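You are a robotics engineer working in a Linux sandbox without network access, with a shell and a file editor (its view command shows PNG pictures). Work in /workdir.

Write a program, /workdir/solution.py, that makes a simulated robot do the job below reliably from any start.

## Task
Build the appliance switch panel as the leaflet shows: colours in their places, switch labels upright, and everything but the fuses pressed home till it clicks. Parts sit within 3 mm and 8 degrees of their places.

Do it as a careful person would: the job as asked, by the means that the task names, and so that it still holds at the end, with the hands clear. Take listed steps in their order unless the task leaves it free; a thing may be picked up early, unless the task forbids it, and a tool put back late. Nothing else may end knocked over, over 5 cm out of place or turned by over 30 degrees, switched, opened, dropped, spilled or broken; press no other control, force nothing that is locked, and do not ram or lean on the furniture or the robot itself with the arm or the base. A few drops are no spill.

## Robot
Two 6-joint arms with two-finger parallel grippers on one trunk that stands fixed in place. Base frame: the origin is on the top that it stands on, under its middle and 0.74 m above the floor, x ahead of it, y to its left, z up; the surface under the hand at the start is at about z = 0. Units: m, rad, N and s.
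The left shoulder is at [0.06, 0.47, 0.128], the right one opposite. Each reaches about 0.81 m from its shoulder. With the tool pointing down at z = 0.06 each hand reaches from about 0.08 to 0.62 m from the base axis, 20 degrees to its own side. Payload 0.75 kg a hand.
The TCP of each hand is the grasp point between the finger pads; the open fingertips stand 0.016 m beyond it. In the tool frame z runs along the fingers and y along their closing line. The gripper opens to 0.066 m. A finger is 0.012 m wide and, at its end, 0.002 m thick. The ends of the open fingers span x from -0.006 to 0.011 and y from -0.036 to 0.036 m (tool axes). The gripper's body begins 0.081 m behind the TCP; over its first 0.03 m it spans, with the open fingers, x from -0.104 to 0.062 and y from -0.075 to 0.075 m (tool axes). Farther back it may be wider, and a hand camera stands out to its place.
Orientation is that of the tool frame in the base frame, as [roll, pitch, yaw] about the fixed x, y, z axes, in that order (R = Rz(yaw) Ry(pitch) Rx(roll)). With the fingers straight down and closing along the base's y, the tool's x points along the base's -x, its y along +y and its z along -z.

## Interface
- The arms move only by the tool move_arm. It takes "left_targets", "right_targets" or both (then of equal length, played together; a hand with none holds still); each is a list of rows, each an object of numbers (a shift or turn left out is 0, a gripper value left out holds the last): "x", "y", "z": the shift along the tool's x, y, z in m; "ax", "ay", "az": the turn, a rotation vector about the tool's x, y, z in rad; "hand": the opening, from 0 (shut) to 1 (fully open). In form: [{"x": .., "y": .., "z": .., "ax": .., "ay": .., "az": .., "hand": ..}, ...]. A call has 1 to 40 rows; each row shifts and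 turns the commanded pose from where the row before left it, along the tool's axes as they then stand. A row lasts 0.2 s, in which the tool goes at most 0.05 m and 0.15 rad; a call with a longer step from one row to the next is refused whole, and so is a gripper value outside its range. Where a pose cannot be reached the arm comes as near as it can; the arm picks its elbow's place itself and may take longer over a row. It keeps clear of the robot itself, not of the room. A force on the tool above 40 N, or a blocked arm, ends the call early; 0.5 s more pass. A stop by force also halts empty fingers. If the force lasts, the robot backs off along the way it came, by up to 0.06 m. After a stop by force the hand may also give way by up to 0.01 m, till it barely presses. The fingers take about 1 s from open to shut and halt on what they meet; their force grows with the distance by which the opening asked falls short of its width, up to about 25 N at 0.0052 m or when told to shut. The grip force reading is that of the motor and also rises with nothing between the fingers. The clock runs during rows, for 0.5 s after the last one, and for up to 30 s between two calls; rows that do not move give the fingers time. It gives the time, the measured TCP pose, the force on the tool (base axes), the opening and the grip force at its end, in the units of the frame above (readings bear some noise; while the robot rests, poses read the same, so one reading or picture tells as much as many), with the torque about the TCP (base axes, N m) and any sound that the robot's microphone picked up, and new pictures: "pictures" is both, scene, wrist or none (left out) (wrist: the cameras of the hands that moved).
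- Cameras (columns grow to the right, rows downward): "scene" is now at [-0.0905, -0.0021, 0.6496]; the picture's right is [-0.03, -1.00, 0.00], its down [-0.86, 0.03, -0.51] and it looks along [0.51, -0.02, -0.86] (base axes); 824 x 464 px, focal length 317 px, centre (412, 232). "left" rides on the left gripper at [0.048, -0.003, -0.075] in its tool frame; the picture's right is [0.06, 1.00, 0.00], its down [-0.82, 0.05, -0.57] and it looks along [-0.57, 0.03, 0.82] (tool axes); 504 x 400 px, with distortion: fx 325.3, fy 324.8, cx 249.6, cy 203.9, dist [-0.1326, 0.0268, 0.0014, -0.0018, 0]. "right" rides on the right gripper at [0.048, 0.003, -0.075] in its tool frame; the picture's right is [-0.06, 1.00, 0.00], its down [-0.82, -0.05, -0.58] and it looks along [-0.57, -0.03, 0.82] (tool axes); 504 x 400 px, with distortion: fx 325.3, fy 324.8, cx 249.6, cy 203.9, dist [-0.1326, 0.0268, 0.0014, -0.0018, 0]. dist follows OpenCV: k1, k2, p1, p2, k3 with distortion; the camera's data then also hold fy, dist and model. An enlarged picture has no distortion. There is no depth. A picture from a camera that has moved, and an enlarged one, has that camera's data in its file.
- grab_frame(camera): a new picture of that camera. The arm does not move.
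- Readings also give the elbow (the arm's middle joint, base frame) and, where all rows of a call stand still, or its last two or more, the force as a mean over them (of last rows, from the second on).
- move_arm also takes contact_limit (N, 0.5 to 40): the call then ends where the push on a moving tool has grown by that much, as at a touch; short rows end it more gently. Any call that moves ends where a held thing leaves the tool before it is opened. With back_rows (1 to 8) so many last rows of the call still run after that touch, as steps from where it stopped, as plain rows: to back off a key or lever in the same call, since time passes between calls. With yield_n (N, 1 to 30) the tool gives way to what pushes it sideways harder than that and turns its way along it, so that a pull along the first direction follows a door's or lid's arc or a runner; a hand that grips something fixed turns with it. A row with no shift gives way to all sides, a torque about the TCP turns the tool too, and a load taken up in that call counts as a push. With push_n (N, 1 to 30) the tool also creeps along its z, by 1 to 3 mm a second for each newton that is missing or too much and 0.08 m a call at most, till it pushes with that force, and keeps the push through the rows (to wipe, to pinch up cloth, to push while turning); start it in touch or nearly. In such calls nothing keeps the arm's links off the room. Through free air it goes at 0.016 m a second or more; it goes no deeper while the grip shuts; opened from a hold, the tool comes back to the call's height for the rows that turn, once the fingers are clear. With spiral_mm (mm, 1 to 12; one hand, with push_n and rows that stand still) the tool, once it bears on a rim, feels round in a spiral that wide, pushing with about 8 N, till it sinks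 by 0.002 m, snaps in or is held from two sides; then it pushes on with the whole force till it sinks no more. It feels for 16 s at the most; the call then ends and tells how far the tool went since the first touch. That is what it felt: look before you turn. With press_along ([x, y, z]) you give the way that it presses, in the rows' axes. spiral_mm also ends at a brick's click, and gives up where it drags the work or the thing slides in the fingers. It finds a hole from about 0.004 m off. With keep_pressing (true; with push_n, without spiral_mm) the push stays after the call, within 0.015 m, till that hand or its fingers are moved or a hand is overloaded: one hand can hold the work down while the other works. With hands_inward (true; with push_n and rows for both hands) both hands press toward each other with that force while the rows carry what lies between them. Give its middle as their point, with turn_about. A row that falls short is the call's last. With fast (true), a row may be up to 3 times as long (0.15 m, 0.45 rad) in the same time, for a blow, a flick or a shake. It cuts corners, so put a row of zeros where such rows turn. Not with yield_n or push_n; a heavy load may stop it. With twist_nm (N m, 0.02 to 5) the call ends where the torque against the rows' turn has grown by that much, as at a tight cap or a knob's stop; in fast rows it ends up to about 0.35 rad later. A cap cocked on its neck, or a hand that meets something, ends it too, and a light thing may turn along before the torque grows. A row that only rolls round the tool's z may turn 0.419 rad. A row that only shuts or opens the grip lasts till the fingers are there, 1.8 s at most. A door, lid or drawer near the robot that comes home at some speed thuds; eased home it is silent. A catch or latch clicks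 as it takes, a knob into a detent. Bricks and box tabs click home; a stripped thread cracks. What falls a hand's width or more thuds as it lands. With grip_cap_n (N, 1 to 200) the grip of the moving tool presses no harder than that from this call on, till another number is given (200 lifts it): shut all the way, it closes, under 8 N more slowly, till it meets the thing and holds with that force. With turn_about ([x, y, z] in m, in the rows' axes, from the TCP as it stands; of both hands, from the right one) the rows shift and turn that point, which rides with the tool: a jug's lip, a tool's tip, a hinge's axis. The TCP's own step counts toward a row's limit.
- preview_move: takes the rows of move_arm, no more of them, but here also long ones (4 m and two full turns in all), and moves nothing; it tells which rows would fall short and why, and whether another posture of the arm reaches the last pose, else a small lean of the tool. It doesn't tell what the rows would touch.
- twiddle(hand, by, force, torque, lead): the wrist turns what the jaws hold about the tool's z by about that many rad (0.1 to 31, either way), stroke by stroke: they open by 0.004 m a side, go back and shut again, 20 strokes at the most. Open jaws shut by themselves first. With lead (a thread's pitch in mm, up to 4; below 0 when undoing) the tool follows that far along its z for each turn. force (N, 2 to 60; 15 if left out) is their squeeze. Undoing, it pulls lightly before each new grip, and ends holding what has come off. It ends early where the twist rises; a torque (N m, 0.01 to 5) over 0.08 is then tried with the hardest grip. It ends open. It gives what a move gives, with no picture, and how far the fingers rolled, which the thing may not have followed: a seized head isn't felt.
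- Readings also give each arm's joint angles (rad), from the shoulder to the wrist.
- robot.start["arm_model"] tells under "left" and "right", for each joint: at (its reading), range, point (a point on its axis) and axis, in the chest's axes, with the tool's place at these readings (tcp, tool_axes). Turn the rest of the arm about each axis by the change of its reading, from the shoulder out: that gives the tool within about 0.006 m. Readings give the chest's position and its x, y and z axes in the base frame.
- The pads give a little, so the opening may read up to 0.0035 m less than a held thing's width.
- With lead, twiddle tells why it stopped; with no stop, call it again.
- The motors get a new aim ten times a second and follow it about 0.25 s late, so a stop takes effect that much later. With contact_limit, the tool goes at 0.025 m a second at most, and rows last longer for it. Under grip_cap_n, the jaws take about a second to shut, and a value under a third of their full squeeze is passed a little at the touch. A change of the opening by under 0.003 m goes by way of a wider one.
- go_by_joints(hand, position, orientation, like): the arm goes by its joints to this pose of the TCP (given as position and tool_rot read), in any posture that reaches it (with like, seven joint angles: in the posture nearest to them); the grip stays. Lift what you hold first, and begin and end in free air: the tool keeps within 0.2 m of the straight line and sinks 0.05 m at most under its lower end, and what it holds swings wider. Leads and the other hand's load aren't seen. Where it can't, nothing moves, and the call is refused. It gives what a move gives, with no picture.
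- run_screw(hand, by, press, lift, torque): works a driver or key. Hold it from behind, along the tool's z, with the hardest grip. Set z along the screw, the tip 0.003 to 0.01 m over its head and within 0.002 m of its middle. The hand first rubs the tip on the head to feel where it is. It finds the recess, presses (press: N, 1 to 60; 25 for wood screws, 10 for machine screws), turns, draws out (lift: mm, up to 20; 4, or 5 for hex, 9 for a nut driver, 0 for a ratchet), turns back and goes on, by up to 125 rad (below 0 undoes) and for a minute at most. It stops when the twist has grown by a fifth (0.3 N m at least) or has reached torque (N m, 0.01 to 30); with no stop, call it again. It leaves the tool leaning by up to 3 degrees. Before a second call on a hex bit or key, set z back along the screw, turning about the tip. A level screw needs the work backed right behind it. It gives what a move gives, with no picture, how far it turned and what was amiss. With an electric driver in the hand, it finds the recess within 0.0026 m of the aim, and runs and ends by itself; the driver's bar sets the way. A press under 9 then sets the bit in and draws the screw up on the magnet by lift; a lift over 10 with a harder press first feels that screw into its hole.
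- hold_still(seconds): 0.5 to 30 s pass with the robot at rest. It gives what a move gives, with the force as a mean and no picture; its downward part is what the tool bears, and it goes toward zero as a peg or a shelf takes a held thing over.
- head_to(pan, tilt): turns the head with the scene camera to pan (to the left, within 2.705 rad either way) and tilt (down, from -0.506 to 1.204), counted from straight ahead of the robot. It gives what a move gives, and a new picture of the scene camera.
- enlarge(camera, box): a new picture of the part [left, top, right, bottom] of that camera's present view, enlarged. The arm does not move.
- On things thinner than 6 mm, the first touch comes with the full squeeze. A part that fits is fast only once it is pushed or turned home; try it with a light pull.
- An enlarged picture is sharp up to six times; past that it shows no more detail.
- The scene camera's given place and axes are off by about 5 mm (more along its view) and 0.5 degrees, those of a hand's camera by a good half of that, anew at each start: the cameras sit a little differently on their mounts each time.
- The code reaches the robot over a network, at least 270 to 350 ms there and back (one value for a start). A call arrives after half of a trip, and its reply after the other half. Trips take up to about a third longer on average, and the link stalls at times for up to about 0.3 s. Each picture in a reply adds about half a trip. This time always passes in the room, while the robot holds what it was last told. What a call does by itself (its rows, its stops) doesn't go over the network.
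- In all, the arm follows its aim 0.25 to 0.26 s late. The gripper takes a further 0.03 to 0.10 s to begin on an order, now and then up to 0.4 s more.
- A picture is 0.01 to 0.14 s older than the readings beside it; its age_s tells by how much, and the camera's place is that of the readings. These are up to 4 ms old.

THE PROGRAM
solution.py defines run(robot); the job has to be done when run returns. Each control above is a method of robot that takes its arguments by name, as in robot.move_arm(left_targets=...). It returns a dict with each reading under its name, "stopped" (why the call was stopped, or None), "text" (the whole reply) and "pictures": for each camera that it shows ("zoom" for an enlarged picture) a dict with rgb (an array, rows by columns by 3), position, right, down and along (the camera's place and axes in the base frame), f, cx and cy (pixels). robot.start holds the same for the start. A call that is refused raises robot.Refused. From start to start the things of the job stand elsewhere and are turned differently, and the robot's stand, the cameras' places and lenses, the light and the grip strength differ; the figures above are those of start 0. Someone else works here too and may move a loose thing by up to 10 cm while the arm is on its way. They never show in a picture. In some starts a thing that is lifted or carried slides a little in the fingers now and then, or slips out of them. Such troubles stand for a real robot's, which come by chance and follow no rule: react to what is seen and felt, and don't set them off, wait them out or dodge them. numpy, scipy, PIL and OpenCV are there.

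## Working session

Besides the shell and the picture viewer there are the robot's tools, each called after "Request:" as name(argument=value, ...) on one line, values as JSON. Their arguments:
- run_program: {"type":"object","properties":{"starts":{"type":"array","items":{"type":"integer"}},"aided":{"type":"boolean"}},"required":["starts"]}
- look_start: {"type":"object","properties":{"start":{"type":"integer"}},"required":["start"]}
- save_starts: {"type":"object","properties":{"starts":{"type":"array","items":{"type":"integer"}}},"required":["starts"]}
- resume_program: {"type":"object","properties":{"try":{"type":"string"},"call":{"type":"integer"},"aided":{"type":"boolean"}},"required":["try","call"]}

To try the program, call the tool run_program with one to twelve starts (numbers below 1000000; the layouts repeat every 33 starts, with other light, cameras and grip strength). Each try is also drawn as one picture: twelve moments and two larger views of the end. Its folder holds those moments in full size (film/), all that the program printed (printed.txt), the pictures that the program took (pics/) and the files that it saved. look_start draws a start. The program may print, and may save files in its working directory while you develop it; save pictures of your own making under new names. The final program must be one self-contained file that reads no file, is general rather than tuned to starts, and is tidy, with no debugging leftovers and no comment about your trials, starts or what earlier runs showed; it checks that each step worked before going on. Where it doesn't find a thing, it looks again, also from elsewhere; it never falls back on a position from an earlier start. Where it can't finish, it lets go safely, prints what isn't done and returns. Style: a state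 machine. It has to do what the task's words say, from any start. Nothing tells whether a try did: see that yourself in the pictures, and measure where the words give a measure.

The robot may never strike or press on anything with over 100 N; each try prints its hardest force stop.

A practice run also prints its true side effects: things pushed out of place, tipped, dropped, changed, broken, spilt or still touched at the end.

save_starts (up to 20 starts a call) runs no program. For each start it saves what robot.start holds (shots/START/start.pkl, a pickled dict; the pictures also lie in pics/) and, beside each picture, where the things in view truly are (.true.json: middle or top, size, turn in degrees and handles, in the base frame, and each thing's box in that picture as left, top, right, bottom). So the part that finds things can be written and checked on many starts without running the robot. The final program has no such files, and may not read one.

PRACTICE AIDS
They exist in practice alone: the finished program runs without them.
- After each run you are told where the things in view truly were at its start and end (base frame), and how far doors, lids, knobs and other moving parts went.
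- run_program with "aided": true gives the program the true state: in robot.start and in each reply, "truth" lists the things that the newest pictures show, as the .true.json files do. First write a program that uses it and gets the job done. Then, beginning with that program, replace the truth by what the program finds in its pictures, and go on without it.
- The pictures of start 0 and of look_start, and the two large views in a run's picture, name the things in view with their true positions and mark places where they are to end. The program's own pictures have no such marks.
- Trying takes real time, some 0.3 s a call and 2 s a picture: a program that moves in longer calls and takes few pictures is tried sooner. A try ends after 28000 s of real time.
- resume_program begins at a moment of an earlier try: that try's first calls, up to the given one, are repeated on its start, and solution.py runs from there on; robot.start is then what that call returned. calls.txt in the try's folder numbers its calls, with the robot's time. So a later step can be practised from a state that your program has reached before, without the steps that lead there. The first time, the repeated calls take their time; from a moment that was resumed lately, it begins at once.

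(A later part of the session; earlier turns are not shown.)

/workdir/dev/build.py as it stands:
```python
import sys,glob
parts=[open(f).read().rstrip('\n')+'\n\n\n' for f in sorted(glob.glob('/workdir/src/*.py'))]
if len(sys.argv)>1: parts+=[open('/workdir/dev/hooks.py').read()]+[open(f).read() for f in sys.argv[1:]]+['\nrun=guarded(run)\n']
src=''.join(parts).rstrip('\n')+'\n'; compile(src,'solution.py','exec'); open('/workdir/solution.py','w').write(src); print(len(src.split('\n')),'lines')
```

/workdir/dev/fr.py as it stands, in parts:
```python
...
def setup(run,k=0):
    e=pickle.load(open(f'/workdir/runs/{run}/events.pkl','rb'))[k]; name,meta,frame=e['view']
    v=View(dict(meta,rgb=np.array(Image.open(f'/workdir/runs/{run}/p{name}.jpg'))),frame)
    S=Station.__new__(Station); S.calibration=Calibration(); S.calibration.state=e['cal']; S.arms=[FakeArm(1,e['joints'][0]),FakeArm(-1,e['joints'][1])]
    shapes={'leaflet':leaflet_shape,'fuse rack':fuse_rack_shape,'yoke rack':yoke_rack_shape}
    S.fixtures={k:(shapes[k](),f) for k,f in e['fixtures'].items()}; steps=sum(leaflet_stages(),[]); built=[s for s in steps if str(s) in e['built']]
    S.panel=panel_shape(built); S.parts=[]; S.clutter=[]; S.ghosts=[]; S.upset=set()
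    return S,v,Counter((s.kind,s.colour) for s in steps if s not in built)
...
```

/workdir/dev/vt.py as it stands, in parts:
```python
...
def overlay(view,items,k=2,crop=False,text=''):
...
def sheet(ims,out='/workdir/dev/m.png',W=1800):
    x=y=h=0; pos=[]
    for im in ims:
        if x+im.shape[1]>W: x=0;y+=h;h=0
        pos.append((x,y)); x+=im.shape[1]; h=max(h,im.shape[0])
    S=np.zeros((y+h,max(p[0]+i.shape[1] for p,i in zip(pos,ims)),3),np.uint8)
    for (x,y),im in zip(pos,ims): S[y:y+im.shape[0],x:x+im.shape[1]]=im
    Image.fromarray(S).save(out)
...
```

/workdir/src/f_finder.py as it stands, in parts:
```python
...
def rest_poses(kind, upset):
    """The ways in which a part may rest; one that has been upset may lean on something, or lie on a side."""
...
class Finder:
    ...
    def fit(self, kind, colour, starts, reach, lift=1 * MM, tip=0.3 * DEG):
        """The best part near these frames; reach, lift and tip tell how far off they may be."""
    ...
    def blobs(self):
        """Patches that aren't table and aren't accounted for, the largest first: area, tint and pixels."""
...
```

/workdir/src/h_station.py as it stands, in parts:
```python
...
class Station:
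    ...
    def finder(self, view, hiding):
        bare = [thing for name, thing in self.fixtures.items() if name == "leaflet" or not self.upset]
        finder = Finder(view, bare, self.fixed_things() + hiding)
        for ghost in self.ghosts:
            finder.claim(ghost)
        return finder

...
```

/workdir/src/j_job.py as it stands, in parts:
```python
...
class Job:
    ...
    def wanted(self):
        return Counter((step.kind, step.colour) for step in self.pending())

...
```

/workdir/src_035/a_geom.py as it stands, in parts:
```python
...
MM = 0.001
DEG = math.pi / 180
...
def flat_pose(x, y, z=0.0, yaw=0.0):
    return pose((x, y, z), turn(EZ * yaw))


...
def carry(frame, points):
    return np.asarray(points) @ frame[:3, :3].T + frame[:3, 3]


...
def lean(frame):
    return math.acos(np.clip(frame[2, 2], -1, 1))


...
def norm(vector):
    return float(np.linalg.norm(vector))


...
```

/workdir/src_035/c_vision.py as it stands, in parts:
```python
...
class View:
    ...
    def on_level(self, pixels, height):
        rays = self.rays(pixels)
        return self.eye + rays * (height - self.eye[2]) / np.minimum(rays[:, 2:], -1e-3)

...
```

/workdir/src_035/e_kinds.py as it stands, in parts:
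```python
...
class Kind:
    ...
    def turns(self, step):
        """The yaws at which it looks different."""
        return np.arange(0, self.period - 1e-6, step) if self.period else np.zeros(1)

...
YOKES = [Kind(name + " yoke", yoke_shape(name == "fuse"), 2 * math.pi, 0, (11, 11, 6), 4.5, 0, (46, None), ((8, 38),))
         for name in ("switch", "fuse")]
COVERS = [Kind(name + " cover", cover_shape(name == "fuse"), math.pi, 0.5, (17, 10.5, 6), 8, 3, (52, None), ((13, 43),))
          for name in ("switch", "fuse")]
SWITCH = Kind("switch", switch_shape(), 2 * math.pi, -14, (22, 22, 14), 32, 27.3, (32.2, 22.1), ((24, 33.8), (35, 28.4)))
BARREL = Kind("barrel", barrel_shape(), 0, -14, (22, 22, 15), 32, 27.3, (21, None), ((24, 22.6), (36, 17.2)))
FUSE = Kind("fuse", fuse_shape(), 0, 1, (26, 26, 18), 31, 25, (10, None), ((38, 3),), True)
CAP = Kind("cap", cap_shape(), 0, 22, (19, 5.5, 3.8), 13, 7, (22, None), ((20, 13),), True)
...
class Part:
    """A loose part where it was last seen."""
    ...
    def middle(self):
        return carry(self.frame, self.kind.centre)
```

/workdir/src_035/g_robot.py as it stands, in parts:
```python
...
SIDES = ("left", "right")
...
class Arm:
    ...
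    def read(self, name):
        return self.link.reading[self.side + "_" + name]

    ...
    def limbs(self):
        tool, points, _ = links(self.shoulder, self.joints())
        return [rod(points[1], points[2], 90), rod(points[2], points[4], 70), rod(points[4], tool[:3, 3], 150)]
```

```bash
cd /workdir; cat src/j_job.py | tail -n +331; cat src/i_plan.py
```

```text
            if not self.sure or not self.can_take(self.over_slot(kind.loose)):
                break
            if not self.measure(arm.go(self.over_slot(kind.entry + rise * MM), 0.006, still=1, picture=True)):
                return self.withdraw
            off = self.offset()
            if norm(off[:2]) < 4 * MM and norm(off[3:5]) < 1.3 * DEG and self.sure and not arm.short:
                self.snaps = self.link.heard["snap"]
                return self.insert
        return self.put_aside

    def insert(self):
        """Lowers the part in short steps with a light push.

        Where it hangs on a rim it is rubbed round; a tender part is lifted off instead, and tried a little to the side."""
        arm, kind = self.move.arm, self.move.part.kind
        stalls, rims, centre, target = 0, [], np.zeros(2), np.zeros(2)
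        for _ in range(70):
            off, point = self.offset(), (arm.tool() @ self.held)[:3, 3]
            inside = off[2] < kind.mouth - 3 * MM
            stuck = stalls > (1 if inside else 5) or len(rims) > 11 or inside and norm(off[:2]) > 5 * MM
            if off[2] < kind.loose or stuck or arm.short or self.clicked():
                break
            if rims and off[2] < rims[-1][2] - 2 * MM:
                rims, centre = [], target
            if kind.tender and not inside and (arm.support() > 4.5 or stalls > 2):
                stalls, rims = 0, rims + [off[:3]]
                target = untried(centre, [rim[:2] for rim in rims])
                arm.creep(point, np.r_[target - off[:2], 2 * MM], free=False, still=1)
                continue
            stride = 2.0 if kind.tender and off[2] < kind.entry + 5 * MM else 4.0
            drop = max(stride * MM, (0.6 * stride + 0.5 * stalls) * arm.give(point))
            drop = min(drop, off[2] - kind.loose + (0.6 * stride + 0.7 * stalls) * MM)
            back = (np.r_[target, np.zeros(4)] - off) * (not inside)
            rub = (0.5 + 0.5 * stalls) * MM if stalls and not kind.tender else 0.0
            arm.creep(point, np.r_[back[:2], -drop], back[5] * (kind.period > 0), rub,
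                      free=off[2] - drop > kind.entry + 3 * MM, still=1)
            stalls = stalls + 1 if off[2] - self.offset()[2] < 0.3 * stride * MM else 0
        if not self.measure(arm.send([], still=1, picture=True)):
            return self.inspect
        frame = arm.tool() @ self.held
        beside, above = slot_miss(kind, self.home(), frame)
        if beside < 3 * MM and above < kind.mouth - 1.5 * MM and lean(frame) < 10 * DEG or self.clicked():
            return self.release
        self.entries += 1
        arm.creep(arm.tip(), EZ * (kind.entry + 14 * MM - self.offset()[2]), free=False)
        return self.align if self.entries < MOST_ENTRIES else self.put_aside

    def covered(self, step):
        return any(other.kind in COVERS and other.x == step.x for other in self.built)

    def ledge(self):
        """Where the part in its slot is pressed, and with what opening; a yoke with parts in it, at its end."""
        arm, step = self.move.arm, self.move.step
        height, opening = np.array(step.kind.ledges[-1 if self.covered(step) else 0]) * MM
        end = math.copysign(66 * MM, arm.shoulder[1]) * (step.kind in YOKES and step in self.built)
        return carry(self.home(), EZ * height) + end * self.panel[:3, 1], opening

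    def release(self):
        """Lets go of the part in its fit, and brings the fingertips over its ledge."""
        arm, kind = self.move.arm, self.move.part.kind
        (spot, opening), self.presses = self.ledge(), 0
        if opening > self.move.grip.width:
            arm.send([], hand=opening, still=1)
            return self.press
        arm.send([], hand=self.move.grip.width + 6 * MM, still=1)
        if kind in (FUSE, CAP):
            return self.inspect
        tool = arm.tool()
        ledge = press_frame(spot, tool[:3, :3])
        arm.go(shifted(tool, EZ * (ledge[2, 3] + 13 * MM - tool[2, 3])), 0.006, free=False)
        arm.go(shifted(ledge, EZ * 11 * MM), 0.01, hand=opening, still=4)
        return self.press

    def hover(self):
        """Brings the fingertips from above to just over the ledge; a cap tips easily, so it is met as upright as may be."""
        move, kind = self.move, self.move.step.kind
        way = self.planner.upright(*self.ledge()) if kind is CAP else None
        if way:
            move.arm, rot = way
            lookout = press_frame(self.ledge()[0] + EZ * 23 * MM, rot)
            self.see_slot(self.station.travel(move.arm, lookout, hand=OPEN, still=1, picture=True), self.home())
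        arm, (spot, opening) = move.arm, self.ledge()
        ledge, top = press_frame(spot, arm.tool()[:3, :3]), carry(self.home(), EZ * kind.size[2])[2]
        straddles = kind in (SWITCH, BARREL)
        arm.go(shifted(ledge, EZ * (top + 12 * MM - spot[2])), 0.008, hand=opening + 6 * MM * straddles, still=4)
        if straddles:
            arm.go(shifted(ledge, EZ * min(7 * MM, top - spot[2] - 1 * MM)), 0.006, free=False)
            arm.send([], hand=opening, still=1)
        return self.press

    def touch_down(self, spot, done):
        """Lowers the fingertips till they rest on the spot; a part that hangs higher is rubbed into its fit."""
        arm, rubs = self.move.arm, 0
        for _ in range(24):
            height, force = arm.tip()[2] - spot[2], arm.support()
            touching = force > (4.5 if height > 0.6 * MM else 2.5)
            if done() or touching and (height < 3 * MM or rubs == 4):
                break
            if touching:
                rubs += 1
                arm.creep(arm.tip(), -EZ * 1 * MM, 0.0, (0.5 + 0.5 * rubs) * MM, free=False, still=2)
            else:
                arm.send([arm.wound(-EZ * (2 if height > 2 * MM else 1))], still=2)

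    def push_home(self, spot, catches, most, rate):
        """Bears down on the spot, ever harder, till so many catches hold, the part drops home or the push is most newtons.

        A few newtons sideways free a catch, so the fingertips are kept from drifting. Returns the last push."""
        arm, link = self.move.arm, self.link
        push, sideways = 3.0, np.zeros(3)

        def done():
            return link.catches() >= catches or link.heard["pop"] > self.pops or arm.short or arm.tip()[2] < spot[2] - 4 * MM

        self.touch_down(spot, done)
        joints, touch = arm.joints(), arm.tip()
        while push < most and not done():
            tip, held = arm.tip(), link.catches()
            push, sideways = push + rate, np.clip(sideways + np.clip((touch - tip) * (1, 1, 0) / MM, -1, 1), -2, 2)
            arm.send([arm.bearing(joints, sideways - push * EZ)], still=2)
            if link.catches() > held and tip[2] - arm.tip()[2] > 0.5 * MM:
                break
            if touch[2] - arm.tip()[2] > 1.5 * MM:
                joints, touch = arm.joints(), arm.tip()
        return push

    def press(self):
        """Presses the part home. Through a loose part, the push also closes the catches under it."""
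        arm, step = self.move.arm, self.move.step
        spot, fresh = self.ledge()[0] + EZ * PROUD, step not in self.built
        most, rate, rest = (16, 0.8, 18) if step.kind is CAP else (9, 1.5, 0)
        arm.go(press_frame(spot + EZ * 3 * MM, arm.tool()[:3, :3]), 0.004, free=False, still=1)
        arm.relax(rest)
        self.pops = self.link.heard["pop"]
        push = self.push_home(spot, self.due() + fresh, 4 if step.kind is FUSE else most + 2 * self.presses, rate)
        if step.kind is CAP:
            self.link.call("hold_still", seconds=4)
            arm.spring_off()
        else:
            arm.send([arm.bearing(arm.joints(), -force * EZ) for force in np.arange(push, -3, -0.6 * rate)], still=2)
            arm.go(shifted(arm.tool(), EZ * 6 * MM), 0.003, free=False)
        if step.kind in (SWITCH, BARREL):
            arm.send([], hand=arm.opening() + 4 * MM)
        self.presses += 1
        if fresh:
            return self.inspect
        self.clear_off()
        return self.audit

    def clear_off(self):
        """Takes the hand up from the part in its slot and opens it; gives the view from there."""
        arm = self.move.arm
        top = carry(self.home(), EZ * self.move.step.kind.size[2])[2]
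        arm.go(raised(arm, arm.tool(), arm.tool()[2, 3] + max(top + 14 * MM - arm.tip()[2], 10 * MM)), 0.008, free=False)
        arm.rebase()
        return arm.send([], hand=OPEN, picture=True)

    def inspect(self):
        """Looks whether the part is home."""
        station, arm, step = self.station, self.move.arm, self.move.step
        kind, view = step.kind, self.clear_off()
        self.see_slot(view, self.home())
        home = self.home()
        blockers = [(*arm.jaws(), 0.8 * MM), (station.panel, self.panel, -0.5 * MM)]
        fit = search([view], kind.shape, home, belief((1 * MM, 1 * MM, 4 * MM), 2 * DEG), 10, blockers)
        beside, above = slot_miss(kind, home, fit.frame)
        there = fit.share > 0.5 and beside < 2.5 * MM and above < 2.5 * MM
        spent, took = self.presses >= MOST_PRESSES, self.clicked() or self.presses > 0 and self.snapped()
        if there and (kind is FUSE or took or spent) or took and spent:
            self.built.append(step)
            station.parts.remove(self.move.part)
            station.panel, self.searched = panel_shape(self.built), min(self.searched, 1)
            station.upset &= {kind for kind, _ in self.missing()}
            return self.audit
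        return self.hover if not spent and (fit.share > 0.5 or took or kind is CAP and not self.presses) else self.withdraw

    # making good what has come loose

    def remedies(self):
        """The ways to close a catch that has let go, the likelier the cheaper: cost, part, and whether to loosen it first.

        A catch takes only under a push on its own part, so a hidden one is reached through the loosened part over it."""
        x, y = self.origin
        capped = [step.place for step in self.built if step.kind is CAP]
        for step in self.built:
            other_row, at_end = 4 * (step.x != x), abs(step.y) > 30
            near = 0 if step.place in self.jarred else 2 + other_row + abs(step.y - y) / 45
            if step.kind is CAP:
                yield min(near, 1.2 + other_row + 3 * at_end + 2 * (len(capped) < 4)), step, True
            elif step.kind in (SWITCH, BARREL) and step.place not in capped:
                yield near + 1.5 * bool(near and self.covered(step)), step, False
                if step.kind is SWITCH and self.covered(step):
                    yield 1.6 + other_row + 2 * at_end, step, True
            elif step.kind.long and (step.kind in COVERS or not self.covered(step)):
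                yield min(near, 0.5 if step.kind in YOKES else 1.1) + other_row, step, False

    def audit(self):
        """Every pop must have been made good by a snap; else the parts that may be loose are gone over.

        What can't be made good now is tried again, more widely, when the last part is in."""
        step, popped = self.move.step, self.link.heard["pop"] > self.pops
        if step:
            self.origin = self.origin if self.mends else step.place
            self.jarred = self.jarred | {step.place} if popped else self.jarred - {step.place}
        if self.remedy and popped:
            self.mends[self.remedy] -= 1.0
        self.pops, self.remedy = self.link.heard["pop"], None
        self.doubts, bound = (self.doubts, 4.0) if self.pending() else (0, 7.0)
        while self.link.catches() < self.due():
            cost, step, loosen = min(((cost + self.mends[step, loosen], step, loosen) for cost, step, loosen in self.remedies()),
                                     key=lambda way: way[0])
            if cost > bound:
                break
            self.mends[step, loosen] += 1.5
            move = self.planner.revisit(step, self.built)
            if move:
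                self.move, self.remedy, self.panel, self.presses = move, (step, loosen), self.station.housing(), 0
                self.slot = inverse(self.panel) @ shifted(move.goal, -EZ * OVER_HOME)
                tool = move.goal @ move.grip.tool
                view = self.station.travel(move.arm, shifted(tool, EZ * (self.panel[2, 3] + 68 * MM - tool[2, 3])), 0.03,
                                           hand=move.opening, still=1, picture=True)
                self.see_slot(view, self.home())
                return self.loosen if loosen else self.hover
        self.doubts += self.due() - self.link.catches()
        self.mends, self.jarred = Counter(), set()
        return self.survey

    def loosen(self):
        """Grips a part of the panel and nudges it to and fro till its catch lets go, and that of a barrel under a cap."""
        arm, move, link = self.move.arm, self.move, self.link
        catches, force = (link.catches() - 2, 1.5) if move.step.kind is CAP else (link.catches() - 1, 3.0)
        tool = shifted(self.home(), EZ * 2.5 * MM) @ move.grip.tool
        arm.go(shifted(tool, EZ * 14 * MM), 0.008, still=1)
        arm.go(tool, 0.005, free=False)
        arm.settle()
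        arm.send([], hand=0, still=2)
        across, rest = unit(tool[:3, 1] * (1, 1, 0)), arm.aim
        for way in (across, -across):
            for _ in range(6):
                if link.catches() > catches and not arm.short:
                    arm.send([arm.wound(way * force)], still=1)
            arm.send([rest], still=1)
        if move.step.kind is CAP:
            arm.creep(arm.tip(), EZ * 4.5 * MM, free=False, still=2)
        arm.send([], hand=move.opening, still=1)
        self.clear_off()
        return self.hover

    # ending

    def recover(self):
        """After a refused call: stands what is held on the bench, takes the hand up and starts afresh."""
        if self.move is None:
            return self.calibrate
        arm = self.move.arm
        holding = arm.read("grip_force") > 5 and abs(arm.opening() - self.move.grip.width) < 4 * MM
        return self.put_aside if holding and self.move.step and self.move.step not in self.built else self.withdraw

    def finish(self):
        for arm in self.station.arms:
            self.station.park(arm)
        for step in self.pending():
            print("Not done: the %s." % step)
        if self.doubts > 0:
            print("Not done: %d of the catches didn't click home." % self.doubts)
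        elif not self.pending():
            print("The panel is built.")


def run(robot):
    Job(robot).run()
# ---------------------------------------------------------------- choosing arm and grip

TILTS = np.arange(-55, 56, 5) * DEG
RISE = 45 * MM
OVER_HOME = 4 * MM
RELAY_COST = 3.0
BENCH_BEND, PANEL_BEND = 0.62, 0.85


@dataclass(eq=False)
class Grip:
    """A way to hold a part: the tool's frame in the part's, the width there and what speaks against it."""

    tool: np.ndarray
    width: float
    cost: float


@dataclass(eq=False)
class Move:
    """One lift of a part from its frame to a goal, which is a step's slot or else a spot on the bench."""

    arm: Arm
    part: Part
    grip: Grip
    frame: np.ndarray
    opening: float
    goal: np.ndarray
    step: Step
    cost: float


def grips(kind):
    """The grips from above; round parts are turned by their twins."""
    found = []
    for side, width in enumerate(kind.widths):
        yaws = () if width is None else (90, -90) if kind.period > math.pi else (90,)
        for yaw, tilt in product(yaws, TILTS):
            rot = tool_rot((yaw - 90 * side) * DEG, tilt)
            depth = (kind.hold - kind.floor - 5 * abs(math.sin(tilt))) / math.cos(tilt)
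            tool = pose(EZ * kind.hold * MM - rot @ (TIP - EZ * depth * MM), rot)
            found.append(Grip(tool, width * MM, ((tilt / DEG - 5) / 24) ** 2))
    return found


def press_frame(spot, rot):
    """The tool frame, turned by rot, at which the lowest corners of the fingertips lie round the spot."""
    return pose(spot - rot @ (TIP - EX * np.clip(rot[2, 0] * 30, -5, 5) * MM), rot)


def strain(arm, tool, bent):
    """What speaks against a tool frame: an arm folded up or stretched near its least bend, a hand that lies flat or awry."""
    joints = joints_for(arm, tool) if tool[2, 2] < -0.5 and abs(tool[2, 1]) < 0.4 else None
    if joints is None or joints[2] < bent or joints_for(arm, shifted(tool, EZ * RISE)) is None:
        return math.inf
    return (max(0, bent + 0.4 - joints[2]) / 0.3) ** 2 + (max(0, joints[2] - 2.5) / 0.4) ** 2 + 0.05 * joints[5] ** 2 + (
        max(0, tool[2, 2] + 0.77) / 0.12) ** 2 + (tool[2, 1] / 0.15) ** 2


def pose_costs(arm, tools, openings, things, bent):
    """For each tool frame its cost with the best of the openings, and that opening."""
    costs = np.array([strain(arm, tool, bent) for tool in tools])
    chosen, able = np.zeros(len(tools)), np.flatnonzero(np.isfinite(costs))
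    if len(able):
        tightness = []
        for rank, opening in enumerate(openings):
            fingers, body = hand_room(np.array(tools)[able], opening, things, (0, RISE / 2))
            tight = 0.5 * rank + (np.maximum(0, 6 * MM - fingers) / (3 * MM)) ** 2 + ((30 * MM - body) / (15 * MM)) ** 2
            tightness.append(np.where((fingers > 1.5 * MM) & (body > 6 * MM), tight, math.inf))
        costs[able] += np.min(tightness, axis=0)
        chosen[able] = np.array(openings)[np.argmin(tightness, axis=0)]
    return costs, chosen


class Planner:
    """Finds the cheapest way for a part into its slot, if need be by way of a spot on the bench."""

    def __init__(self, station):
        self.station, self.refused = station, []
        self.grips = {}

    def options(self, kind, frame, things, rooms, bent, ways):
        """For each arm and grip at this frame of a part: the cost, the twin of the frame to use and the opening."""
        ways = ways or self.grips.setdefault(kind, grips(kind))
        twins, table = np.array([frame @ twin for twin in kind.twins()]), {}
        for arm, width in product(self.station.arms, {grip.width for grip in ways}):
            alike = [grip for grip in ways if grip.width == width]
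            tools = [twin @ grip.tool for grip in alike for twin in twins]
            costs, openings = pose_costs(arm, tools, [min(width + room, OPEN) for room in rooms], things, bent)
            for side, tool, penalty in self.refused:
                if side == arm.side:
                    costs += penalty * (np.abs(np.array(tools) - tool)[:, :3] < (0.3, 0.3, 0.3, 0.02)).all((1, 2))
            for grip, row, opening in zip(alike, costs.reshape(len(alike), -1), openings.reshape(len(alike), -1)):
                if np.isfinite(row.min()):
                    table[arm, grip] = (row.min(), twins[row.argmin()], opening[row.argmin()])
        return table

    def refuse(self, arm, tool, penalty=math.inf):
        """Speaks against tool frames like this one from now on."""
        self.refused.append((arm.side, tool, min(penalty, 1e3)))

    def bench_options(self, part, frame, ways=None):
        frame = shifted(frame, -EZ * min(carry(frame, part.kind.corners)[:, 2].min(), 0))
        return self.options(part.kind, frame, self.station.obstacles(part), (15 * MM, 8 * MM), BENCH_BEND, ways)

    def slot_options(self, step, things, room=4 * MM):
        frame = shifted(self.station.housing() @ step.slot, EZ * OVER_HOME)
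        table = self.options(step.kind, frame, things, (room,), PANEL_BEND, None)
        return {(arm, grip): (cost + 3 * max(0, grip.cost - 1.6), *rest) for (arm, grip), (cost, *rest) in table.items()
                if grip.width == step.kind.widths[0] * MM}

    def revisit(self, step, built):
        """A move that only takes the hand back to a part in the panel, or None."""
        station = self.station
        rest = panel_shape([other for other in built if other.place != step.place])
        things = [(rest if shape is station.panel else shape, frame) for shape, frame in station.obstacles()]
        moves = [Move(arm, Part(step.kind, step.colour, goal), grip, goal, opening, goal, step, cost + grip.cost)
                 for (arm, grip), (cost, goal, opening) in self.slot_options(step, things, 8 * MM).items()]
        return min(moves, key=lambda move: move.cost, default=None)

    def upright(self, spot, opening):
        """The arm and the turn of its tool that come down on a spot most squarely with the elbow well bent, or None."""
        ways, things = [], self.station.obstacles()
        for arm, tilt in product(self.station.arms, range(0, 41, 2)):
            x, y, _ = spot - arm.shoulder
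            tool = press_frame(spot, tool_rot(math.atan2(y, x), tilt * DEG))
            joints = joints_for(arm, tool)
            if joints is not None and joints[2] > 0.9 and joints_for(arm, shifted(tool, EZ * 25 * MM)) is not None:
                if hand_room(tool, opening, things)[1][0] > 8 * MM:
                    ways.append((tilt - 60 * min(joints[2], 1.12) - 3 * min(joints[2], 1.4), arm, tool[:3, :3]))
        return min(ways, key=lambda way: way[0])[1:] if ways else None

    def spots(self, part):
        """Free frames for the part on the bench between the arms."""
        grid = np.array([(x, y, 4 * MM) for x in np.arange(0.1, 0.56, 0.015) for y in np.arange(-0.36, 0.37, 0.015)])
        things = self.station.obstacles(part)
        room = np.min([shape.distance(carry(inverse(frame), grid), 0.09) for shape, frame in things], axis=0)
        far = np.max([np.linalg.norm((grid - arm.shoulder)[:, :2], axis=1) for arm in self.station.arms], axis=0)
        merit = np.where(room > min(part.kind.size[:2]) / 2 + 18 * MM, 2 * room - np.maximum(far, 0.55), -math.inf)
        outline = part.kind.corners[:, None] + np.linspace(0, 1, 9)[:, None] * (part.kind.corners * (0, -2, 0))[:, None]
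        for _ in range(6):
            if np.isfinite(merit.max()):
                x, y, _ = best = grid[merit.argmax()]
                merit[np.linalg.norm(grid - best, axis=1) < 0.07] = -math.inf
                frames = [flat_pose(x, y, 0, yaw) for yaw in part.kind.turns(30 * DEG)]
                yield from (frame for frame in frames if all(
                    shape.distance(carry(inverse(place) @ frame, outline.reshape(-1, 3)), 0.02).min() > 12 * MM
                    for shape, place in things))

    def plan(self, part, step):
        """The first move of the cheapest way, or None."""
        def best(sources, targets, goal_step=None, extra=0.0):
            moves = [Move(arm, part, grip, *sources[arm, grip][1:], targets[arm, grip][1], goal_step,
                          grip.cost + sources[arm, grip][0] + targets[arm, grip][0] + extra)
                     for arm, grip in sources if (arm, grip) in targets]
            return min(moves, key=lambda move: move.cost, default=None)

        here, there = self.bench_options(part, part.frame), self.slot_options(step, self.station.obstacles())
        chosen = best(here, there, step)
        if not here or not there:
            return None
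        least = sum(min(cost + key[1].cost for key, (cost, _, _) in table.items()) for table in (here, there))
        for frame in self.spots(part):
            if chosen and chosen.cost < least + RELAY_COST + 0.7:
                break
            between = self.bench_options(part, frame)
            second = best(between, there)
            first = best(here, between, None, second.cost + RELAY_COST) if second else None
            if first and (chosen is None or first.cost < chosen.cost):
                chosen = first
        return chosen if chosen and chosen.cost < 1e3 else None

    def aside(self, move, held):
        """The best frame on the bench for setting down the part as it now sits in the hand, or None."""
        grip, options = Grip(inverse(held), move.grip.width, 0.0), []
        for frame in self.spots(move.part):
            cost, twin, _ = self.bench_options(move.part, frame, [grip]).get((move.arm, grip), (math.inf, None, None))
            options.append((cost + 0.05 * len(options), twin))
        return min(options, key=lambda option: option[0], default=(0, None))[1]

    def lookout(self, spot):
        """An arm and a tool frame from which its camera sees a spot on the bench, or None."""
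        station, ways = self.station, []
        around = carry(inverse(station.housing()), spot + np.array(list(product((-0.015, 0.02), (-0.04, 0.04), (0.005,)))))
        for arm, yaw, tilt in product(station.arms, np.arange(0, 360, 30) * DEG, (-25 * DEG, -10 * DEG, 10 * DEG, 30 * DEG)):
            tool = viewpoint(arm, spot, yaw, tilt, 0.26, 20 * DEG)
            joints = joints_for(arm, tool)
            if joints is not None and tool[2, 3] > 0.1:
                eye = carry(inverse(station.housing()), (tool @ arm.mount)[:3, 3])
                cost = 5 * station.panel.hides(eye, around, 0).mean() + abs(tilt) + abs(joints[2] - 1.7) + 0.2 * abs(joints[5])
                ways.append((cost, arm, tool))
        for _, arm, tool in sorted(ways, key=lambda way: way[0]):
            if min(room[0] for room in hand_room(tool, OPEN, station.obstacles())) > 20 * MM:
                return arm, tool
        return None
```

```bash
cd /workdir; cat src/e_kinds.py; cat dev/vt.py; cat dev/hooks.py | head -120; cat dev/none.py
```

```text
# ---------------------------------------------------------------- the parts and the order of work

@dataclass(eq=False)
class Kind:
    """A kind of part and how it is handled. Lengths in mm; heights from the part's underside."""

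    name: str
    shape: Shape
    period: float   # the turn about its axis after which it looks the same; 0 if it is round
    home: float     # the height of its underside over the deck when it is home
    way_in: tuple   # how far above home it first meets the panel, enters its fit and is let go
    hold: float     # the height at which the fingers take it
    floor: float    # the lowest that the fingertips may come beside it
    widths: tuple   # its widths there along x and y
    ledges: tuple   # the height at which it is pressed home and the opening for that; then the same under a cover
    tender: bool = False  # whether it goes in where a slight push sideways frees a catch

    def __post_init__(self):
        self.entry, self.mouth, self.loose = np.array(self.way_in) * MM
        self.corners = np.vstack(self.shape.corners)
        self.size = np.ptp(self.corners, axis=0)
        self.centre = EZ * self.size[2] / 2
        self.long = self.size[1] > 0.1
        self.berth = 0.175 + norm(self.size[:2]) / 2 if self.long else 0.0

    def alike(self):
        """The kinds that it may be mistaken for, itself included."""
        return next((kinds for kinds in (YOKES, COVERS) if self in kinds), [self])

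    def turns(self, step):
        """The yaws at which it looks different."""
        return np.arange(0, self.period - 1e-6, step) if self.period else np.zeros(1)

    def twins(self):
        """Turns about its axis that change nothing."""
        return [flat_pose(0, 0, 0, yaw) for yaw in np.arange(0, 2 * math.pi - 1e-6, self.period or 15 * DEG)]


YOKES = [Kind(name + " yoke", yoke_shape(name == "fuse"), 2 * math.pi, 0, (11, 11, 6), 4.5, 0, (46, None), ((8, 38),))
         for name in ("switch", "fuse")]
COVERS = [Kind(name + " cover", cover_shape(name == "fuse"), math.pi, 0.5, (17, 10.5, 6), 8, 3, (52, None), ((13, 43),))
          for name in ("switch", "fuse")]
SWITCH = Kind("switch", switch_shape(), 2 * math.pi, -14, (22, 22, 14), 32, 27.3, (32.2, 22.1), ((24, 33.8), (35, 28.4)))
BARREL = Kind("barrel", barrel_shape(), 0, -14, (22, 22, 15), 32, 27.3, (21, None), ((24, 22.6), (36, 17.2)))
FUSE = Kind("fuse", fuse_shape(), 0, 1, (26, 26, 18), 31, 25, (10, None), ((38, 3),), True)
CAP = Kind("cap", cap_shape(), 0, 22, (19, 5.5, 3.8), 13, 7, (22, None), ((20, 13),), True)

CIRCUITS = ("orange", "blue", "green", "yellow")
RATINGS = ("brown", "black", "brown", "red")


@dataclass(eq=False)
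class Step:
    """One part of the panel: its kind, its colour and its place on the deck in mm."""

    kind: Kind
    colour: str
    x: float
    y: float = 0.0

    def __post_init__(self):
        self.slot = pose(np.array([self.x, self.y, self.kind.home]) * MM)
        self.place = (self.x, self.y)

    def __str__(self):
        place = "" if self.kind.long else " for place %d" % (SLOTS.index(self.y) + 1)
        return "%s %s%s" % (self.colour, self.kind.name, place)


def leaflet_stages():
    """The leaflet's stages in their order; within a stage the order is free."""
    def row(kind, colours, x):
        return [Step(kind, colour, x, y) for colour, y in zip(colours, SLOTS)]

    def pair(kinds, colour):
        return [Step(kind, colour, x) for kind, x in zip(kinds, (-ROW, ROW))]

    return [pair(YOKES, "grey"), row(SWITCH, CIRCUITS, -ROW), row(BARREL, CIRCUITS, ROW), pair(COVERS, "white"),
            row(FUSE, RATINGS, ROW), sorted(row(CAP, ["black"] * 4, ROW), key=lambda step: -abs(step.y))]


def panel_shape(steps):
    """The housing with these steps' parts in their places."""
    shape = housing_shape()
    for step in steps:
        shape.join(step.kind.shape, step.slot)
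    return shape


@dataclass(eq=False)
class Part:
    """A loose part where it was last seen."""

    kind: Kind
    colour: str
    frame: np.ndarray
    score: float = 0.0

    def middle(self):
        return carry(self.frame, self.kind.centre)
import json,glob,pickle,sys
from PIL import Image
for f in sorted(glob.glob('/workdir/src/*.py')): exec(open(f).read())
def loadpic(run,n):
    d=glob.glob(f'/workdir/runs/{run}*')[0]
    f=glob.glob(f'{d}/pics/{n:03d}_*.png')[0]
    p=json.load(open(f[:-4]+'.json')); p['rgb']=np.array(Image.open(f).convert('RGB')); return p
def camframe(p):
    R=np.column_stack([p['right'],p['down'],p['along']]); u,_,vt=np.linalg.svd(R); return pose(p['position'],u@vt)
def loadview(run,n):
    p=loadpic(run,n); return View(p,camframe(p))
def overlay(view,items,k=2,crop=False,text=''):
    im=cv2.resize(view.rgb,None,fx=k,fy=k,interpolation=cv2.INTER_CUBIC)
    im=(255*(im/255.)**0.75).astype(np.uint8); allp=[]
    for it in items:
        shape,frame=it[:2]; bl=it[2] if len(it)>2 else ()
        t=Trace(view,shape,frame,bl)
        if not len(t.rows): continue
        off,cl=t.measure(1.5); allp.append(t.pixels)
        for p,o,c in zip(t.pixels,off,cl):
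            q=(p+.5)*k-.5
            cv2.circle(im,tuple(np.round(q*16).astype(int)),12,(0,255,255) if c>.4 and abs(o)<1 else (255,0,255),-1,cv2.LINE_AA,4)
    if crop and allp:
        P=np.vstack(allp)*k; a=np.maximum(P.min(0)-25,0).astype(int); b=(P.max(0)+25).astype(int); im=im[a[1]:b[1],a[0]:b[0]].copy()
    cv2.putText(im,text,(3,14),0,.45,(255,255,0),1,cv2.LINE_AA)
    return im
def sheet(ims,out='/workdir/dev/m.png',W=1800):
    x=y=h=0; pos=[]
    for im in ims:
        if x+im.shape[1]>W: x=0;y+=h;h=0
        pos.append((x,y)); x+=im.shape[1]; h=max(h,im.shape[0])
    S=np.zeros((y+h,max(p[0]+i.shape[1] for p,i in zip(pos,ims)),3),np.uint8)
    for (x,y),im in zip(pos,ims): S[y:y+im.shape[0],x:x+im.shape[1]]=im
    Image.fromarray(S).save(out)
def fitdims(mk,D,keys,views,frames,trust=None,reaches=(4,3,2,2,1.5,1.5,1.5),sig=2.0,blockers=None):
    D=dict(D); D0=dict(D); frames=list(frames); nk=len(keys)
    trust=belief(.02,10*DEG) if trust is None else trust
    for reach in reaches:
        s=mk(D); ss=[mk({**D,k:D[k]+1e-4}) for k in keys]
        n=nk+6*len(views); H=np.zeros((n,n)); g=np.zeros(n); rs=[]
        for i,(V,F) in enumerate(zip(views,frames)):
            bl=blockers[i] if blockers else ()
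            t=Trace(V,s,F,bl); off,cl=t.measure(reach); J=np.zeros((len(off),n))
            J[:,nk+6*i:nk+6*i+6]=t.slopes(F[:3,3])
            for j,s2 in enumerate(ss):
                t2=Trace(V,s2,F,bl)
                if len(t2.rows)==len(t.rows): J[:,j]=((t2.pixels-t.pixels)*t.across).sum(1)/1e-4
            w=t.weight*cl/(1+(off/(.5*reach))**2)**1.5
            H+=(J.T*w)@J; g+=(J.T*w)@off; H[nk+6*i:nk+6*i+6,nk+6*i:nk+6*i+6]+=trust
            rs.append(np.sqrt((w*off**2).sum()/w.sum()))
        H[:nk,:nk]+=np.eye(nk)/sig**2; g[:nk]+=np.array([D0[k]-D[k] for k in keys])/sig**2
        x=np.linalg.solve(H,g)
        for j,k in enumerate(keys): D[k]+=x[j]
        frames=[nudged(F,x[nk+6*i:nk+6*i+6]) for i,F in enumerate(frames)]
    sd=np.sqrt(np.diag(np.linalg.inv(H)))
    print('  '.join(f'{k}={D[k]:.2f}({sd[j]:.2f})' for j,k in enumerate(keys)),' rms',np.round(rs,2))
    return D,frames
SH={'left':np.array([.06,.47,.128]),'right':np.array([.06,-.47,.128])}
def loadlog(run): return pickle.load(open(glob.glob(f'/workdir/runs/{run}*/log.pkl')[0],'rb'))
def rpose(d,a): return pose(d[a+'_position'],Rotation.from_euler('xyz',d[a+'_tool_rot']).as_matrix())
def rjoints(d,a): return np.array(d[a+'_joint angles'])[[0,1,3,4,5,6]]*([-1,1,1,-1,1,-1] if a=='left' else 1)
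np.set_printoptions(linewidth=200,suppress=True,precision=3)
def runpics(run):
    "pairs of (log entry, camera name, View) in order"
    d=glob.glob(f'/workdir/runs/{run}*')[0]; L=loadlog(run)
    fs=sorted(glob.glob(d+'/pics/*.png'),key=lambda f:int(f.split('/')[-1].split('_')[0])); out=[]; i=0
    groups={}
    for f in fs: groups.setdefault(int(f.split('/')[-1].split('_')[0]),[]).append(f)
    ents=[e for e in L if e['pics']]; last=None; k=0; keys=sorted(groups)
    for e in L:
        if 'left_position' in e: last=e
        if e['pics']:
            for f in groups[keys[k]]:
                cam=f.split('_')[-1][:-4]; out.append((e,last,cam,f))
            k+=1
    return out
def fview(f,e,cam):
    p=dict(e['pics'][cam]); p['rgb']=np.array(Image.open(f).convert('RGB')); return View(p,camframe(p))
def scat(x,y,c=None,title='',w=300,h=260):
    x=np.array(x,float);y=np.array(y,float); im=np.full((h,w,3),255,np.uint8)
    if len(x)==0: return im
    x0,x1,y0,y1=x.min(),x.max()+1e-9,y.min(),y.max()+1e-9
    tp=lambda a,b:(int(10+(a-x0)/(x1-x0)*(w-20)),int(h-22-(b-y0)/(y1-y0)*(h-44)))
    cv2.line(im,tp(x0,0),tp(x1,0),(190,190,190)); cv2.line(im,tp(0,y0),tp(0,y1),(190,190,190))
    for i in range(len(x)): cv2.circle(im,tp(x[i],y[i]),2,(0,0,0) if c is None else [(0,0,255),(255,0,0),(0,160,0),(200,140,0)][int(c[i])],-1)
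    cv2.putText(im,f'{title} y {y0:.3g}..{y1:.3g}',(3,12),0,.42,(0,0,0)); cv2.putText(im,f'x {x0:.3g}..{x1:.3g}',(3,h-4),0,.42,(0,0,0)); cv2.rectangle(im,(0,0),(w-1,h-1),(0,0,0))
    return im
def grav(sh,q):
    T,P,A=links(sh,q); tau=np.zeros(6)
    for m,c,first in((.8,(P[1]+P[2])/2,1),(.6,(P[2]+P[3])/2,2),(.2,P[4],2),(.9,P[4]+.08*T[:3,2],5)):
        for j in range(first+1): tau[j]+=np.cross(c-P[j],[0,0,-9.81*m])@A[j]
    return tau
U=np.array([1e3,1e3,1e3,1/DEG,1/DEG,1/DEG])

def rundir(run): return sorted(glob.glob(f'/workdir/runs/{run}*'))[0]
def unflat(o):
    if isinstance(o,tuple) and len(o)==2 and isinstance(o[0],str) and o[0]=='SHAPE':
        s=Shape(1); s.__dict__.update(o[1]); return s
    if isinstance(o,(list,tuple)): return type(o)(unflat(x) for x in o)
    if isinstance(o,dict): return {k:unflat(v) for k,v in o.items()}
    return o
def loadfits(run):
    d=rundir(run); F=unflat(pickle.load(open(d+'/fits.pkl','rb')))
    for f in F: f['dir']=d
    return F
def pview(d,name,meta,frame):
    p=dict(meta); p['rgb']=np.array(Image.open(glob.glob(f'{d}/p{name}.*')[0]).convert('RGB')); v=View(p,frame); v.name=name; return v
def fitview(f,i=0): return pview(f['dir'],*f['views'][i])
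def fitblockers(f):
    a=f['a']; return f['k'].get('blockers',a[3] if len(a)>3 else ())
def showfits(F,ns,k=1,crop=False,W=2020):
    ims=[]
    for n in ns:
        fs=[f for f in F if f['n']==n]
        for name in dict.fromkeys(f['views'][0][0] for f in fs):
            g=[f for f in fs if f['views'][0][0]==name]; v=fitview(g[0]); items=[]
            for f in g:
                to=v.frame@inverse(f['views'][0][2]); items.append((f['shape'],to@f['frame'],[(s,to@p,m) for s,p,m in fitblockers(f)]))
            ims.append(overlay(v,items,k,crop,f"{n} "+' '.join('%.2f'%f['share'] for f in g)))
    sheet(ims,W=W)
def showpics(run,ns,k=1,W=2020):
    ims=[]
    for n in ns:
        for f in sorted(glob.glob(f'{rundir(run)}/p{n:04d}_*')):
            im=cv2.resize(np.array(Image.open(f).convert('RGB')),None,fx=k,fy=k,interpolation=cv2.INTER_CUBIC); im=(255*(im/255.)**0.8).astype(np.uint8)
            cv2.putText(im,str(n),(3,14),0,.5,(255,255,0),1,cv2.LINE_AA); ims.append(im)
    sheet(ims,W=W)
def aims_of(L,a,start):
    T=rpose(start,a); aim=pose(T[:3,3]+5*MM*EZ,tool_rot(tool_heading(T))); out=[]
    for e in L:
        for r in (e["kw"].get(a+"_targets",[]) if e["call"]=="move_arm" else []):
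            aim=aim@pose([r.get(k,0) for k in 'xyz'],turn([r.get('a'+k,0) for k in 'xyz']))
        if a+'_targets' in e['kw'] and (e.get('stopped') or any('out of reach' in k for k in e)): aim=rpose(e,a)
        out.append(aim)
    return out

def bigview(s,run='009'):
    d=f'/workdir/runs/{run}_start{s}'; L=pickle.load(open(d+'/log.pkl','rb')); st=pickle.load(open(d+'/cal.pkl','rb'))
    T=[np.array(Image.open(f'{d}/p{n:04d}_zoom.png').convert('RGB')) for n in range(6,15)]
    p=dict(L[9]['pics']['zoom']); p['rgb']=np.vstack([np.hstack(T[3*i:3*i+3]) for i in range(3)]); p['cx']+=824; p['cy']+=464
    return View(p,camframe(p)@nudged(np.eye(4),st[42:48])), nudged(np.eye(4),st[36:42])
def things(s): return json.load(open(f'/workdir/shots/{s}/pics/000_scene.true.json'))['things']
SURVEYS=(1,3,5,10,11,14,17,19)
# ---- dev hooks
import pickle, time, os, json, traceback
np.set_printoptions(linewidth=200,suppress=True,precision=1)
U=np.array([1e3,1e3,1e3,1/DEG,1/DEG,1/DEG])
class _Dev: n=0; log=[]; fits=[]; depth=0; out=None; shapes={}; events=[]; job=None; infit=False; state=''
def say(*a):
    if _Dev.out is None: _Dev.out=open('log.txt','w',buffering=1)
    print(f'[{_Dev.n}]',*a,file=_Dev.out)
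_call=Link.call
def _hcall(self,control,**kw):
    r=_call(self,control,**kw); _Dev.n+=1
    d={k:v for k,v in r.items() if k not in('pictures','text','truth')}; d['pics']={c:{k:v for k,v in p.items() if k!='rgb'} for c,p in (r.get('pictures') or {}).items()}
    for c,p in (r.get('pictures') or {}).items():
        p['name']=f'{_Dev.n:04d}_{c}'
        if c!='zoom': cv2.imwrite('p'+p['name']+'.jpg',np.ascontiguousarray(p['rgb'])[:,:,::-1],[cv2.IMWRITE_JPEG_QUALITY,97,cv2.IMWRITE_JPEG_SAMPLING_FACTOR,cv2.IMWRITE_JPEG_SAMPLING_FACTOR_444])
    d['call']=control; d['kw']=kw; d['n']=_Dev.n; _Dev.log.append(d)
    known=('time','left_','right_','chest','head','left joints allow','right joints allow','truth','scene','left:','right:','zoom','stops so far','taken','every row')
    extra=[l for l in r['text'].split('\n') if l.strip() and not l.startswith(known)]
    if extra and control!='enlarge': say('   !!',' | '.join(extra)[:260])
    return r
Link.call=_hcall
_vinit=View.__init__
def _hview(self,picture,frame):
    _vinit(self,picture,frame); self.name=picture.get('name','start'); self.meta={k:v for k,v in picture.items() if k!='rgb'}
View.__init__=_hview
_bv=Station.bench_view
def _hbv(self):
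    v=_bv(self); v.name=f'{_Dev.n:04d}_bench'; cv2.imwrite('p'+v.name+'.jpg',v.rgb[:,:,::-1],[cv2.IMWRITE_JPEG_QUALITY,95,cv2.IMWRITE_JPEG_SAMPLING_FACTOR,cv2.IMWRITE_JPEG_SAMPLING_FACTOR_444])
    _Dev.events.append(dict(n=_Dev.n,what='bench',view=(v.name,v.meta,v.frame),cal=self.calibration.state.copy(),joints=[a.joints() for a in self.arms],fixtures={k:f for k,(s,f) in self.fixtures.items()},
        known=[(p.kind.name,p.colour,p.frame) for p in self.parts],built=[str(s) for s in _Dev.job.built])); return v
Station.bench_view=_hbv
def _sh(s):
    key=(len(s.rows),len(s.solids),float(np.abs(s.rows).sum()),float(np.abs(np.vstack(s.corners)).sum()) if s.corners else 0)
    if key not in _Dev.shapes: _Dev.shapes[key]=('SHAPE',{k:(list(v) if isinstance(v,list) else v) for k,v in s.__dict__.items()})
    return _Dev.shapes[key]
def _flat(o):
    if isinstance(o,Shape): return _sh(o)
    if isinstance(o,(list,tuple)): return type(o)(_flat(x) for x in o)
    if isinstance(o,dict): return {k:_flat(v) for k,v in o.items()}
    return o
_last=[None]
def _wrapfit(fn,name):
    def w(views,shape,*a,**k):
        _Dev.depth+=1
        try: f=fn(views,shape,*a,**k)
        finally: _Dev.depth-=1
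        if _Dev.depth==0 and not(name=='refine' and _Dev.infit):
            _last[0]=f; _Dev.fits.append(dict(n=_Dev.n,fn=name,views=[(v.name,v.meta,v.frame) for v in views],shape=_sh(shape),a=_flat(a),k=_flat(k),frame=f.frame,share=f.share,count=f.count))
        return f
    return w
search=_wrapfit(search,'search')
_ff=Finder.fit
def _hff(self,kind,colour,starts,*a,**k):
    _Dev.infit=True; p=_ff(self,kind,colour,starts,*a,**k); _Dev.infit=False; v=self.view
    if 'bench' not in v.name:
        if len(starts)==1 or p.score>GOOD: say('  fit',kind.name,p.colour,'%.2f'%p.score,gap(starts[0],p.frame)*U)
        _Dev.fits.append(dict(n=_Dev.n,fn='fit',views=[(v.name,v.meta,v.frame)],shape=_sh(kind.shape),a=(),k=dict(blockers=_flat(self.blockers[8:9])),frame=p.frame,share=p.score,count=0))
    return p
Finder.fit=_hff
def _state(name):
    fn=getattr(Job,name)
    def w(self):
        _Dev.job=self; _Dev.state=name; t=time.process_time()
        try: nxt=fn(self)
        except Exception: say('## EXC',traceback.format_exc()); raise
        m=self.move; x=''
        if name=='plan' and nxt==self.approach:
            T=m.frame@m.grip.tool; G=m.goal@m.grip.tool
            x='== %s %s -> %s | %s tilt %.0f yaw %.0f>%.0f open %.0f cost %.1f at %s'%(m.part.colour,m.part.kind.name,m.step or 'bench %s'%m.goal[:2,3],m.arm.side,math.asin(np.clip(T[:3,2]@turn(EZ*tool_heading(T))[:,0],-1,1))/DEG,tool_heading(T)/DEG,tool_heading(G)/DEG,m.opening*1e3,m.cost,(m.frame[:3,3]*1e3).round())+' elb %.2f %.2f'%(solve_joints(m.arm.shoulder,T)[2],solve_joints(m.arm.shoulder,G)[2])
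        if name in('survey','search'):
            x='%d parts, missing %s, clutter %s'%(len(self.station.parts),[(k.name,c) for k,c in self.missing()],[(f[:2,3]*1e3).round().tolist() for s,f in self.station.clutter])
        if name=='calibrate': x=str(self.station.calibration.state[36:48]*np.r_[U,U])+str({k:(f[:2,3]*1e3).round() for k,(s,f) in self.station.fixtures.items()})
        if name=='audit' and nxt!=self.survey: x='## %s unclicked %d jarred %s'%(m.step,self.due()-self.link.catches(),self.jarred)
        if name=='audit' and self.doubts: x+=' doubts %d'%self.doubts
        if name=='grasp': x='opening %.1f'%(m.arm.opening()*1e3)+(' held %s'%(gap(inverse(m.grip.tool),self.held)*U) if nxt!=self.withdraw else '')
        if name=='inspect' and _last[0]: x='share %.2f %s'%(_last[0].share,gap(np.eye(4),inverse(self.home())@_last[0].frame)*U)
        say(name,'>',getattr(nxt,'__name__',None),x,'(%.0fs)'%(time.process_time()-t) if time.process_time()-t>5 else ''); return nxt
    w.__name__=name; setattr(Job,name,w)
for _n in [n for n,f in vars(Job).items() if callable(f) and f.__code__.co_argcount==1 and n not in('run','pending','wanted','missing','stage','__init__','home','offset','snapped','clicked','due','clear_off','ledge','remedies')]: _state(_n)
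refine=_wrapfit(refine,'refine')
_sheld=Job.see_held
_lh=Job.learn_held
def _hlh(self,view,held):
    n=len(_Dev.fits); _lh(self,view,held); say('  learn',' '.join('%.2f'%f['share'] for f in _Dev.fits[n:]),gap(held,self.held)*U,len(self.likeness.rows))
Job.learn_held=_hlh
def _hheld(self,view,**k):
    h=self.held; n=len(_Dev.fits); r=_sheld(self,view,**k); d=gap(h,self.held)*U; self._hs=' '.join('%.2f'%f['share'] for f in _Dev.fits[n:])
    if k or not r or norm(d)>1e-6: say('  held',r,self._hs,d)
    return r
Job.see_held=_hheld
_meas=Job.measure
def _hmeas(self,view):
    f=_meas(self,view)
    if f: say('  rel',self._hs,'| %.2f'%_last[0].share,self.offset()*U,'F',np.array(self.move.arm.read('contact_force')).round())
    return f
Job.measure=_hmeas
_creep=Arm.creep
def _hcreep(self,point,shift,twist=0.,rub=0.,**k):
    a=self.tip(); v=_creep(self,point,shift,twist,rub,**k); J=_Dev.job
    say('  creep',np.asarray(shift)*1e3,'rub %.1f'%(rub*1e3) if rub else '','>',(self.tip()-a)*1e3,*(('rel',(J.offset()*U)[[0,1,2,5]]) if _Dev.state=='insert' else ()),'F',np.array(self.read('contact_force')).round()); return v
Arm.creep=_hcreep
_ph=Job.push_home
def _hph(self,spot,catches,most,rate):
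    a=_Dev.n; owed=catches-self.link.catches(); h0=Counter(self.link.heard); res=_ph(self,spot,catches,most,rate); arm=self.move.arm; s=arm.side; L=[d for d in _Dev.log[a-1:] if s+'_position' in d]; out=[]
    r=unit((spot-arm.shoulder)*(1,1,0)); A=np.array([r,np.cross(EZ,r),EZ])
    for d in L:
        T=pose(d[s+'_position'],Rotation.from_euler('xyz',d[s+'_tool_rot']).as_matrix()); q=solve_joints(arm.shoulder,T,arm.joints()[5],stretch=True); T=arm.calibration.tool(arm,q)
        h=A@(carry(T,TIP)-carry(press_frame(spot,T[:3,:3]),TIP))*1e3; F=A@d.get(s+'_mean force',d[s+'_contact_force']); out.append('%.1f,%.1f,%.1f/%.0f,%.0f%s'%(*h,F[0],F[2],'*'+d['heard'].replace(', ','+') if d.get('heard') else ''))
    d=self.link.heard-h0; say('  ramp',' '.join(out))
    say('  ## push',self.move.step.kind.name,self.move.step.y,s[0],'tilt %.0f'%(math.acos(-T[2,2])/DEG),'elb %.2f'%q[2],'owed',owed,'steps',len(L)-2,'S%dP%d'%(d['snap'],d['pop']),'push %.1f'%res); return res
_so=Arm.spring_off
def _hso(self):
    a=self.tip(); q=self.joints(); r=unit((a-self.shoulder)*(1,1,0)); A=np.array([r,np.cross(EZ,r),EZ]); F=np.array(self.read('mean force')); h=self.link.reading.get('heard') or ''
    d=(self.aim_joints()-q-self.sag)*1e3; tau=jacobian(self.shoulder,q).T@np.r_[F,self.read('moment')]; _so(self)
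    say('  ## off wind',d[:5],'tau',(tau[3:5]*10),'F',A@F,'went',A@(self.tip()-a)*1e3,'hold:'+h if h else '',self.link.reading.get('heard') or '')
Arm.spring_off=_hso
Job.push_home=_hph
def dump():
    pickle.dump(_Dev.log,open('log.pkl','wb')); pickle.dump(_Dev.fits,open('fits.pkl','wb')); pickle.dump(_Dev.events,open('events.pkl','wb'))
def guarded(fn):
class _Late(BaseException): pass
_c2=Link.call
def _tcall(self,control,**kw):
    if self.reading['time']>3300: raise _Late()
    return _c2(self,control,**kw)
Link.call=_tcall
_run0=run
def run(robot):
    try: _run0(robot)
    except _Late: print('DEV time limit'); say('## time limit')
```

```bash
cd /workdir; cat > dev/ly2.py <<'EOF'
exec(open('/workdir/dev/fr.py').read().split("if __name__")[0])
run='035_start71'; S,v,wanted=setup(run,3); e=pickle.load(open(f'/workdir/runs/{run}/events.pkl','rb'))[3]
KINDS={k.name:k for k in YOKES+COVERS+[SWITCH,BARREL,FUSE,CAP]}
known=[Part(KINDS[n],c,f) for n,c,f in e['known']]
print([(n,c,(f[:3,3]*1e3).round().astype(int).tolist()) for n,c,f in e['known'] if n=='switch' or 'orange'==c])
print({(k.name,c):n for (k,c),n in wanted.items()})
for a,s in zip(S.arms,SIDES): a.side=s
S.upset={SWITCH}
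F=S.finder(v,S.arms[0].limbs()+S.arms[1].limbs())
out=[]
for area,tint,px in F.blobs():
    if tint=='orange':
        print(area,tint,v.on_level(px.mean(0),.015))
        if norm(v.on_level(px.mean(0),.015)[0][:2]-(.27,.081))<.04:
          for rest in rest_poses(SWITCH,True):
            spots=v.on_level(px,carry(rest,SWITCH.centre)[2]); x,y,_=spots.mean(0)
            yaws=SWITCH.turns(15*DEG) if lean(rest)<1 else np.arange(0,360,10)*DEG
            p=F.fit(SWITCH,'orange',[flat_pose(x,y,0,yaw)@rest for yaw in yaws],6*MM+np.ptp(spots,axis=0).max()/4)
            print(round(lean(rest)/DEG),p.score,p.middle(),lean(p.frame)/DEG,p.frame[:3,:3].round(2).tolist())
            out.append(overlay(v,[(p.kind.shape,p.frame)],6,True))
sheet(out)
EOF
python3 dev/build.py dev/none.py; python3 dev/ly2.py
```

```text
2528 linesbash: 11894 Killed                     python3 dev/ly2.py
```

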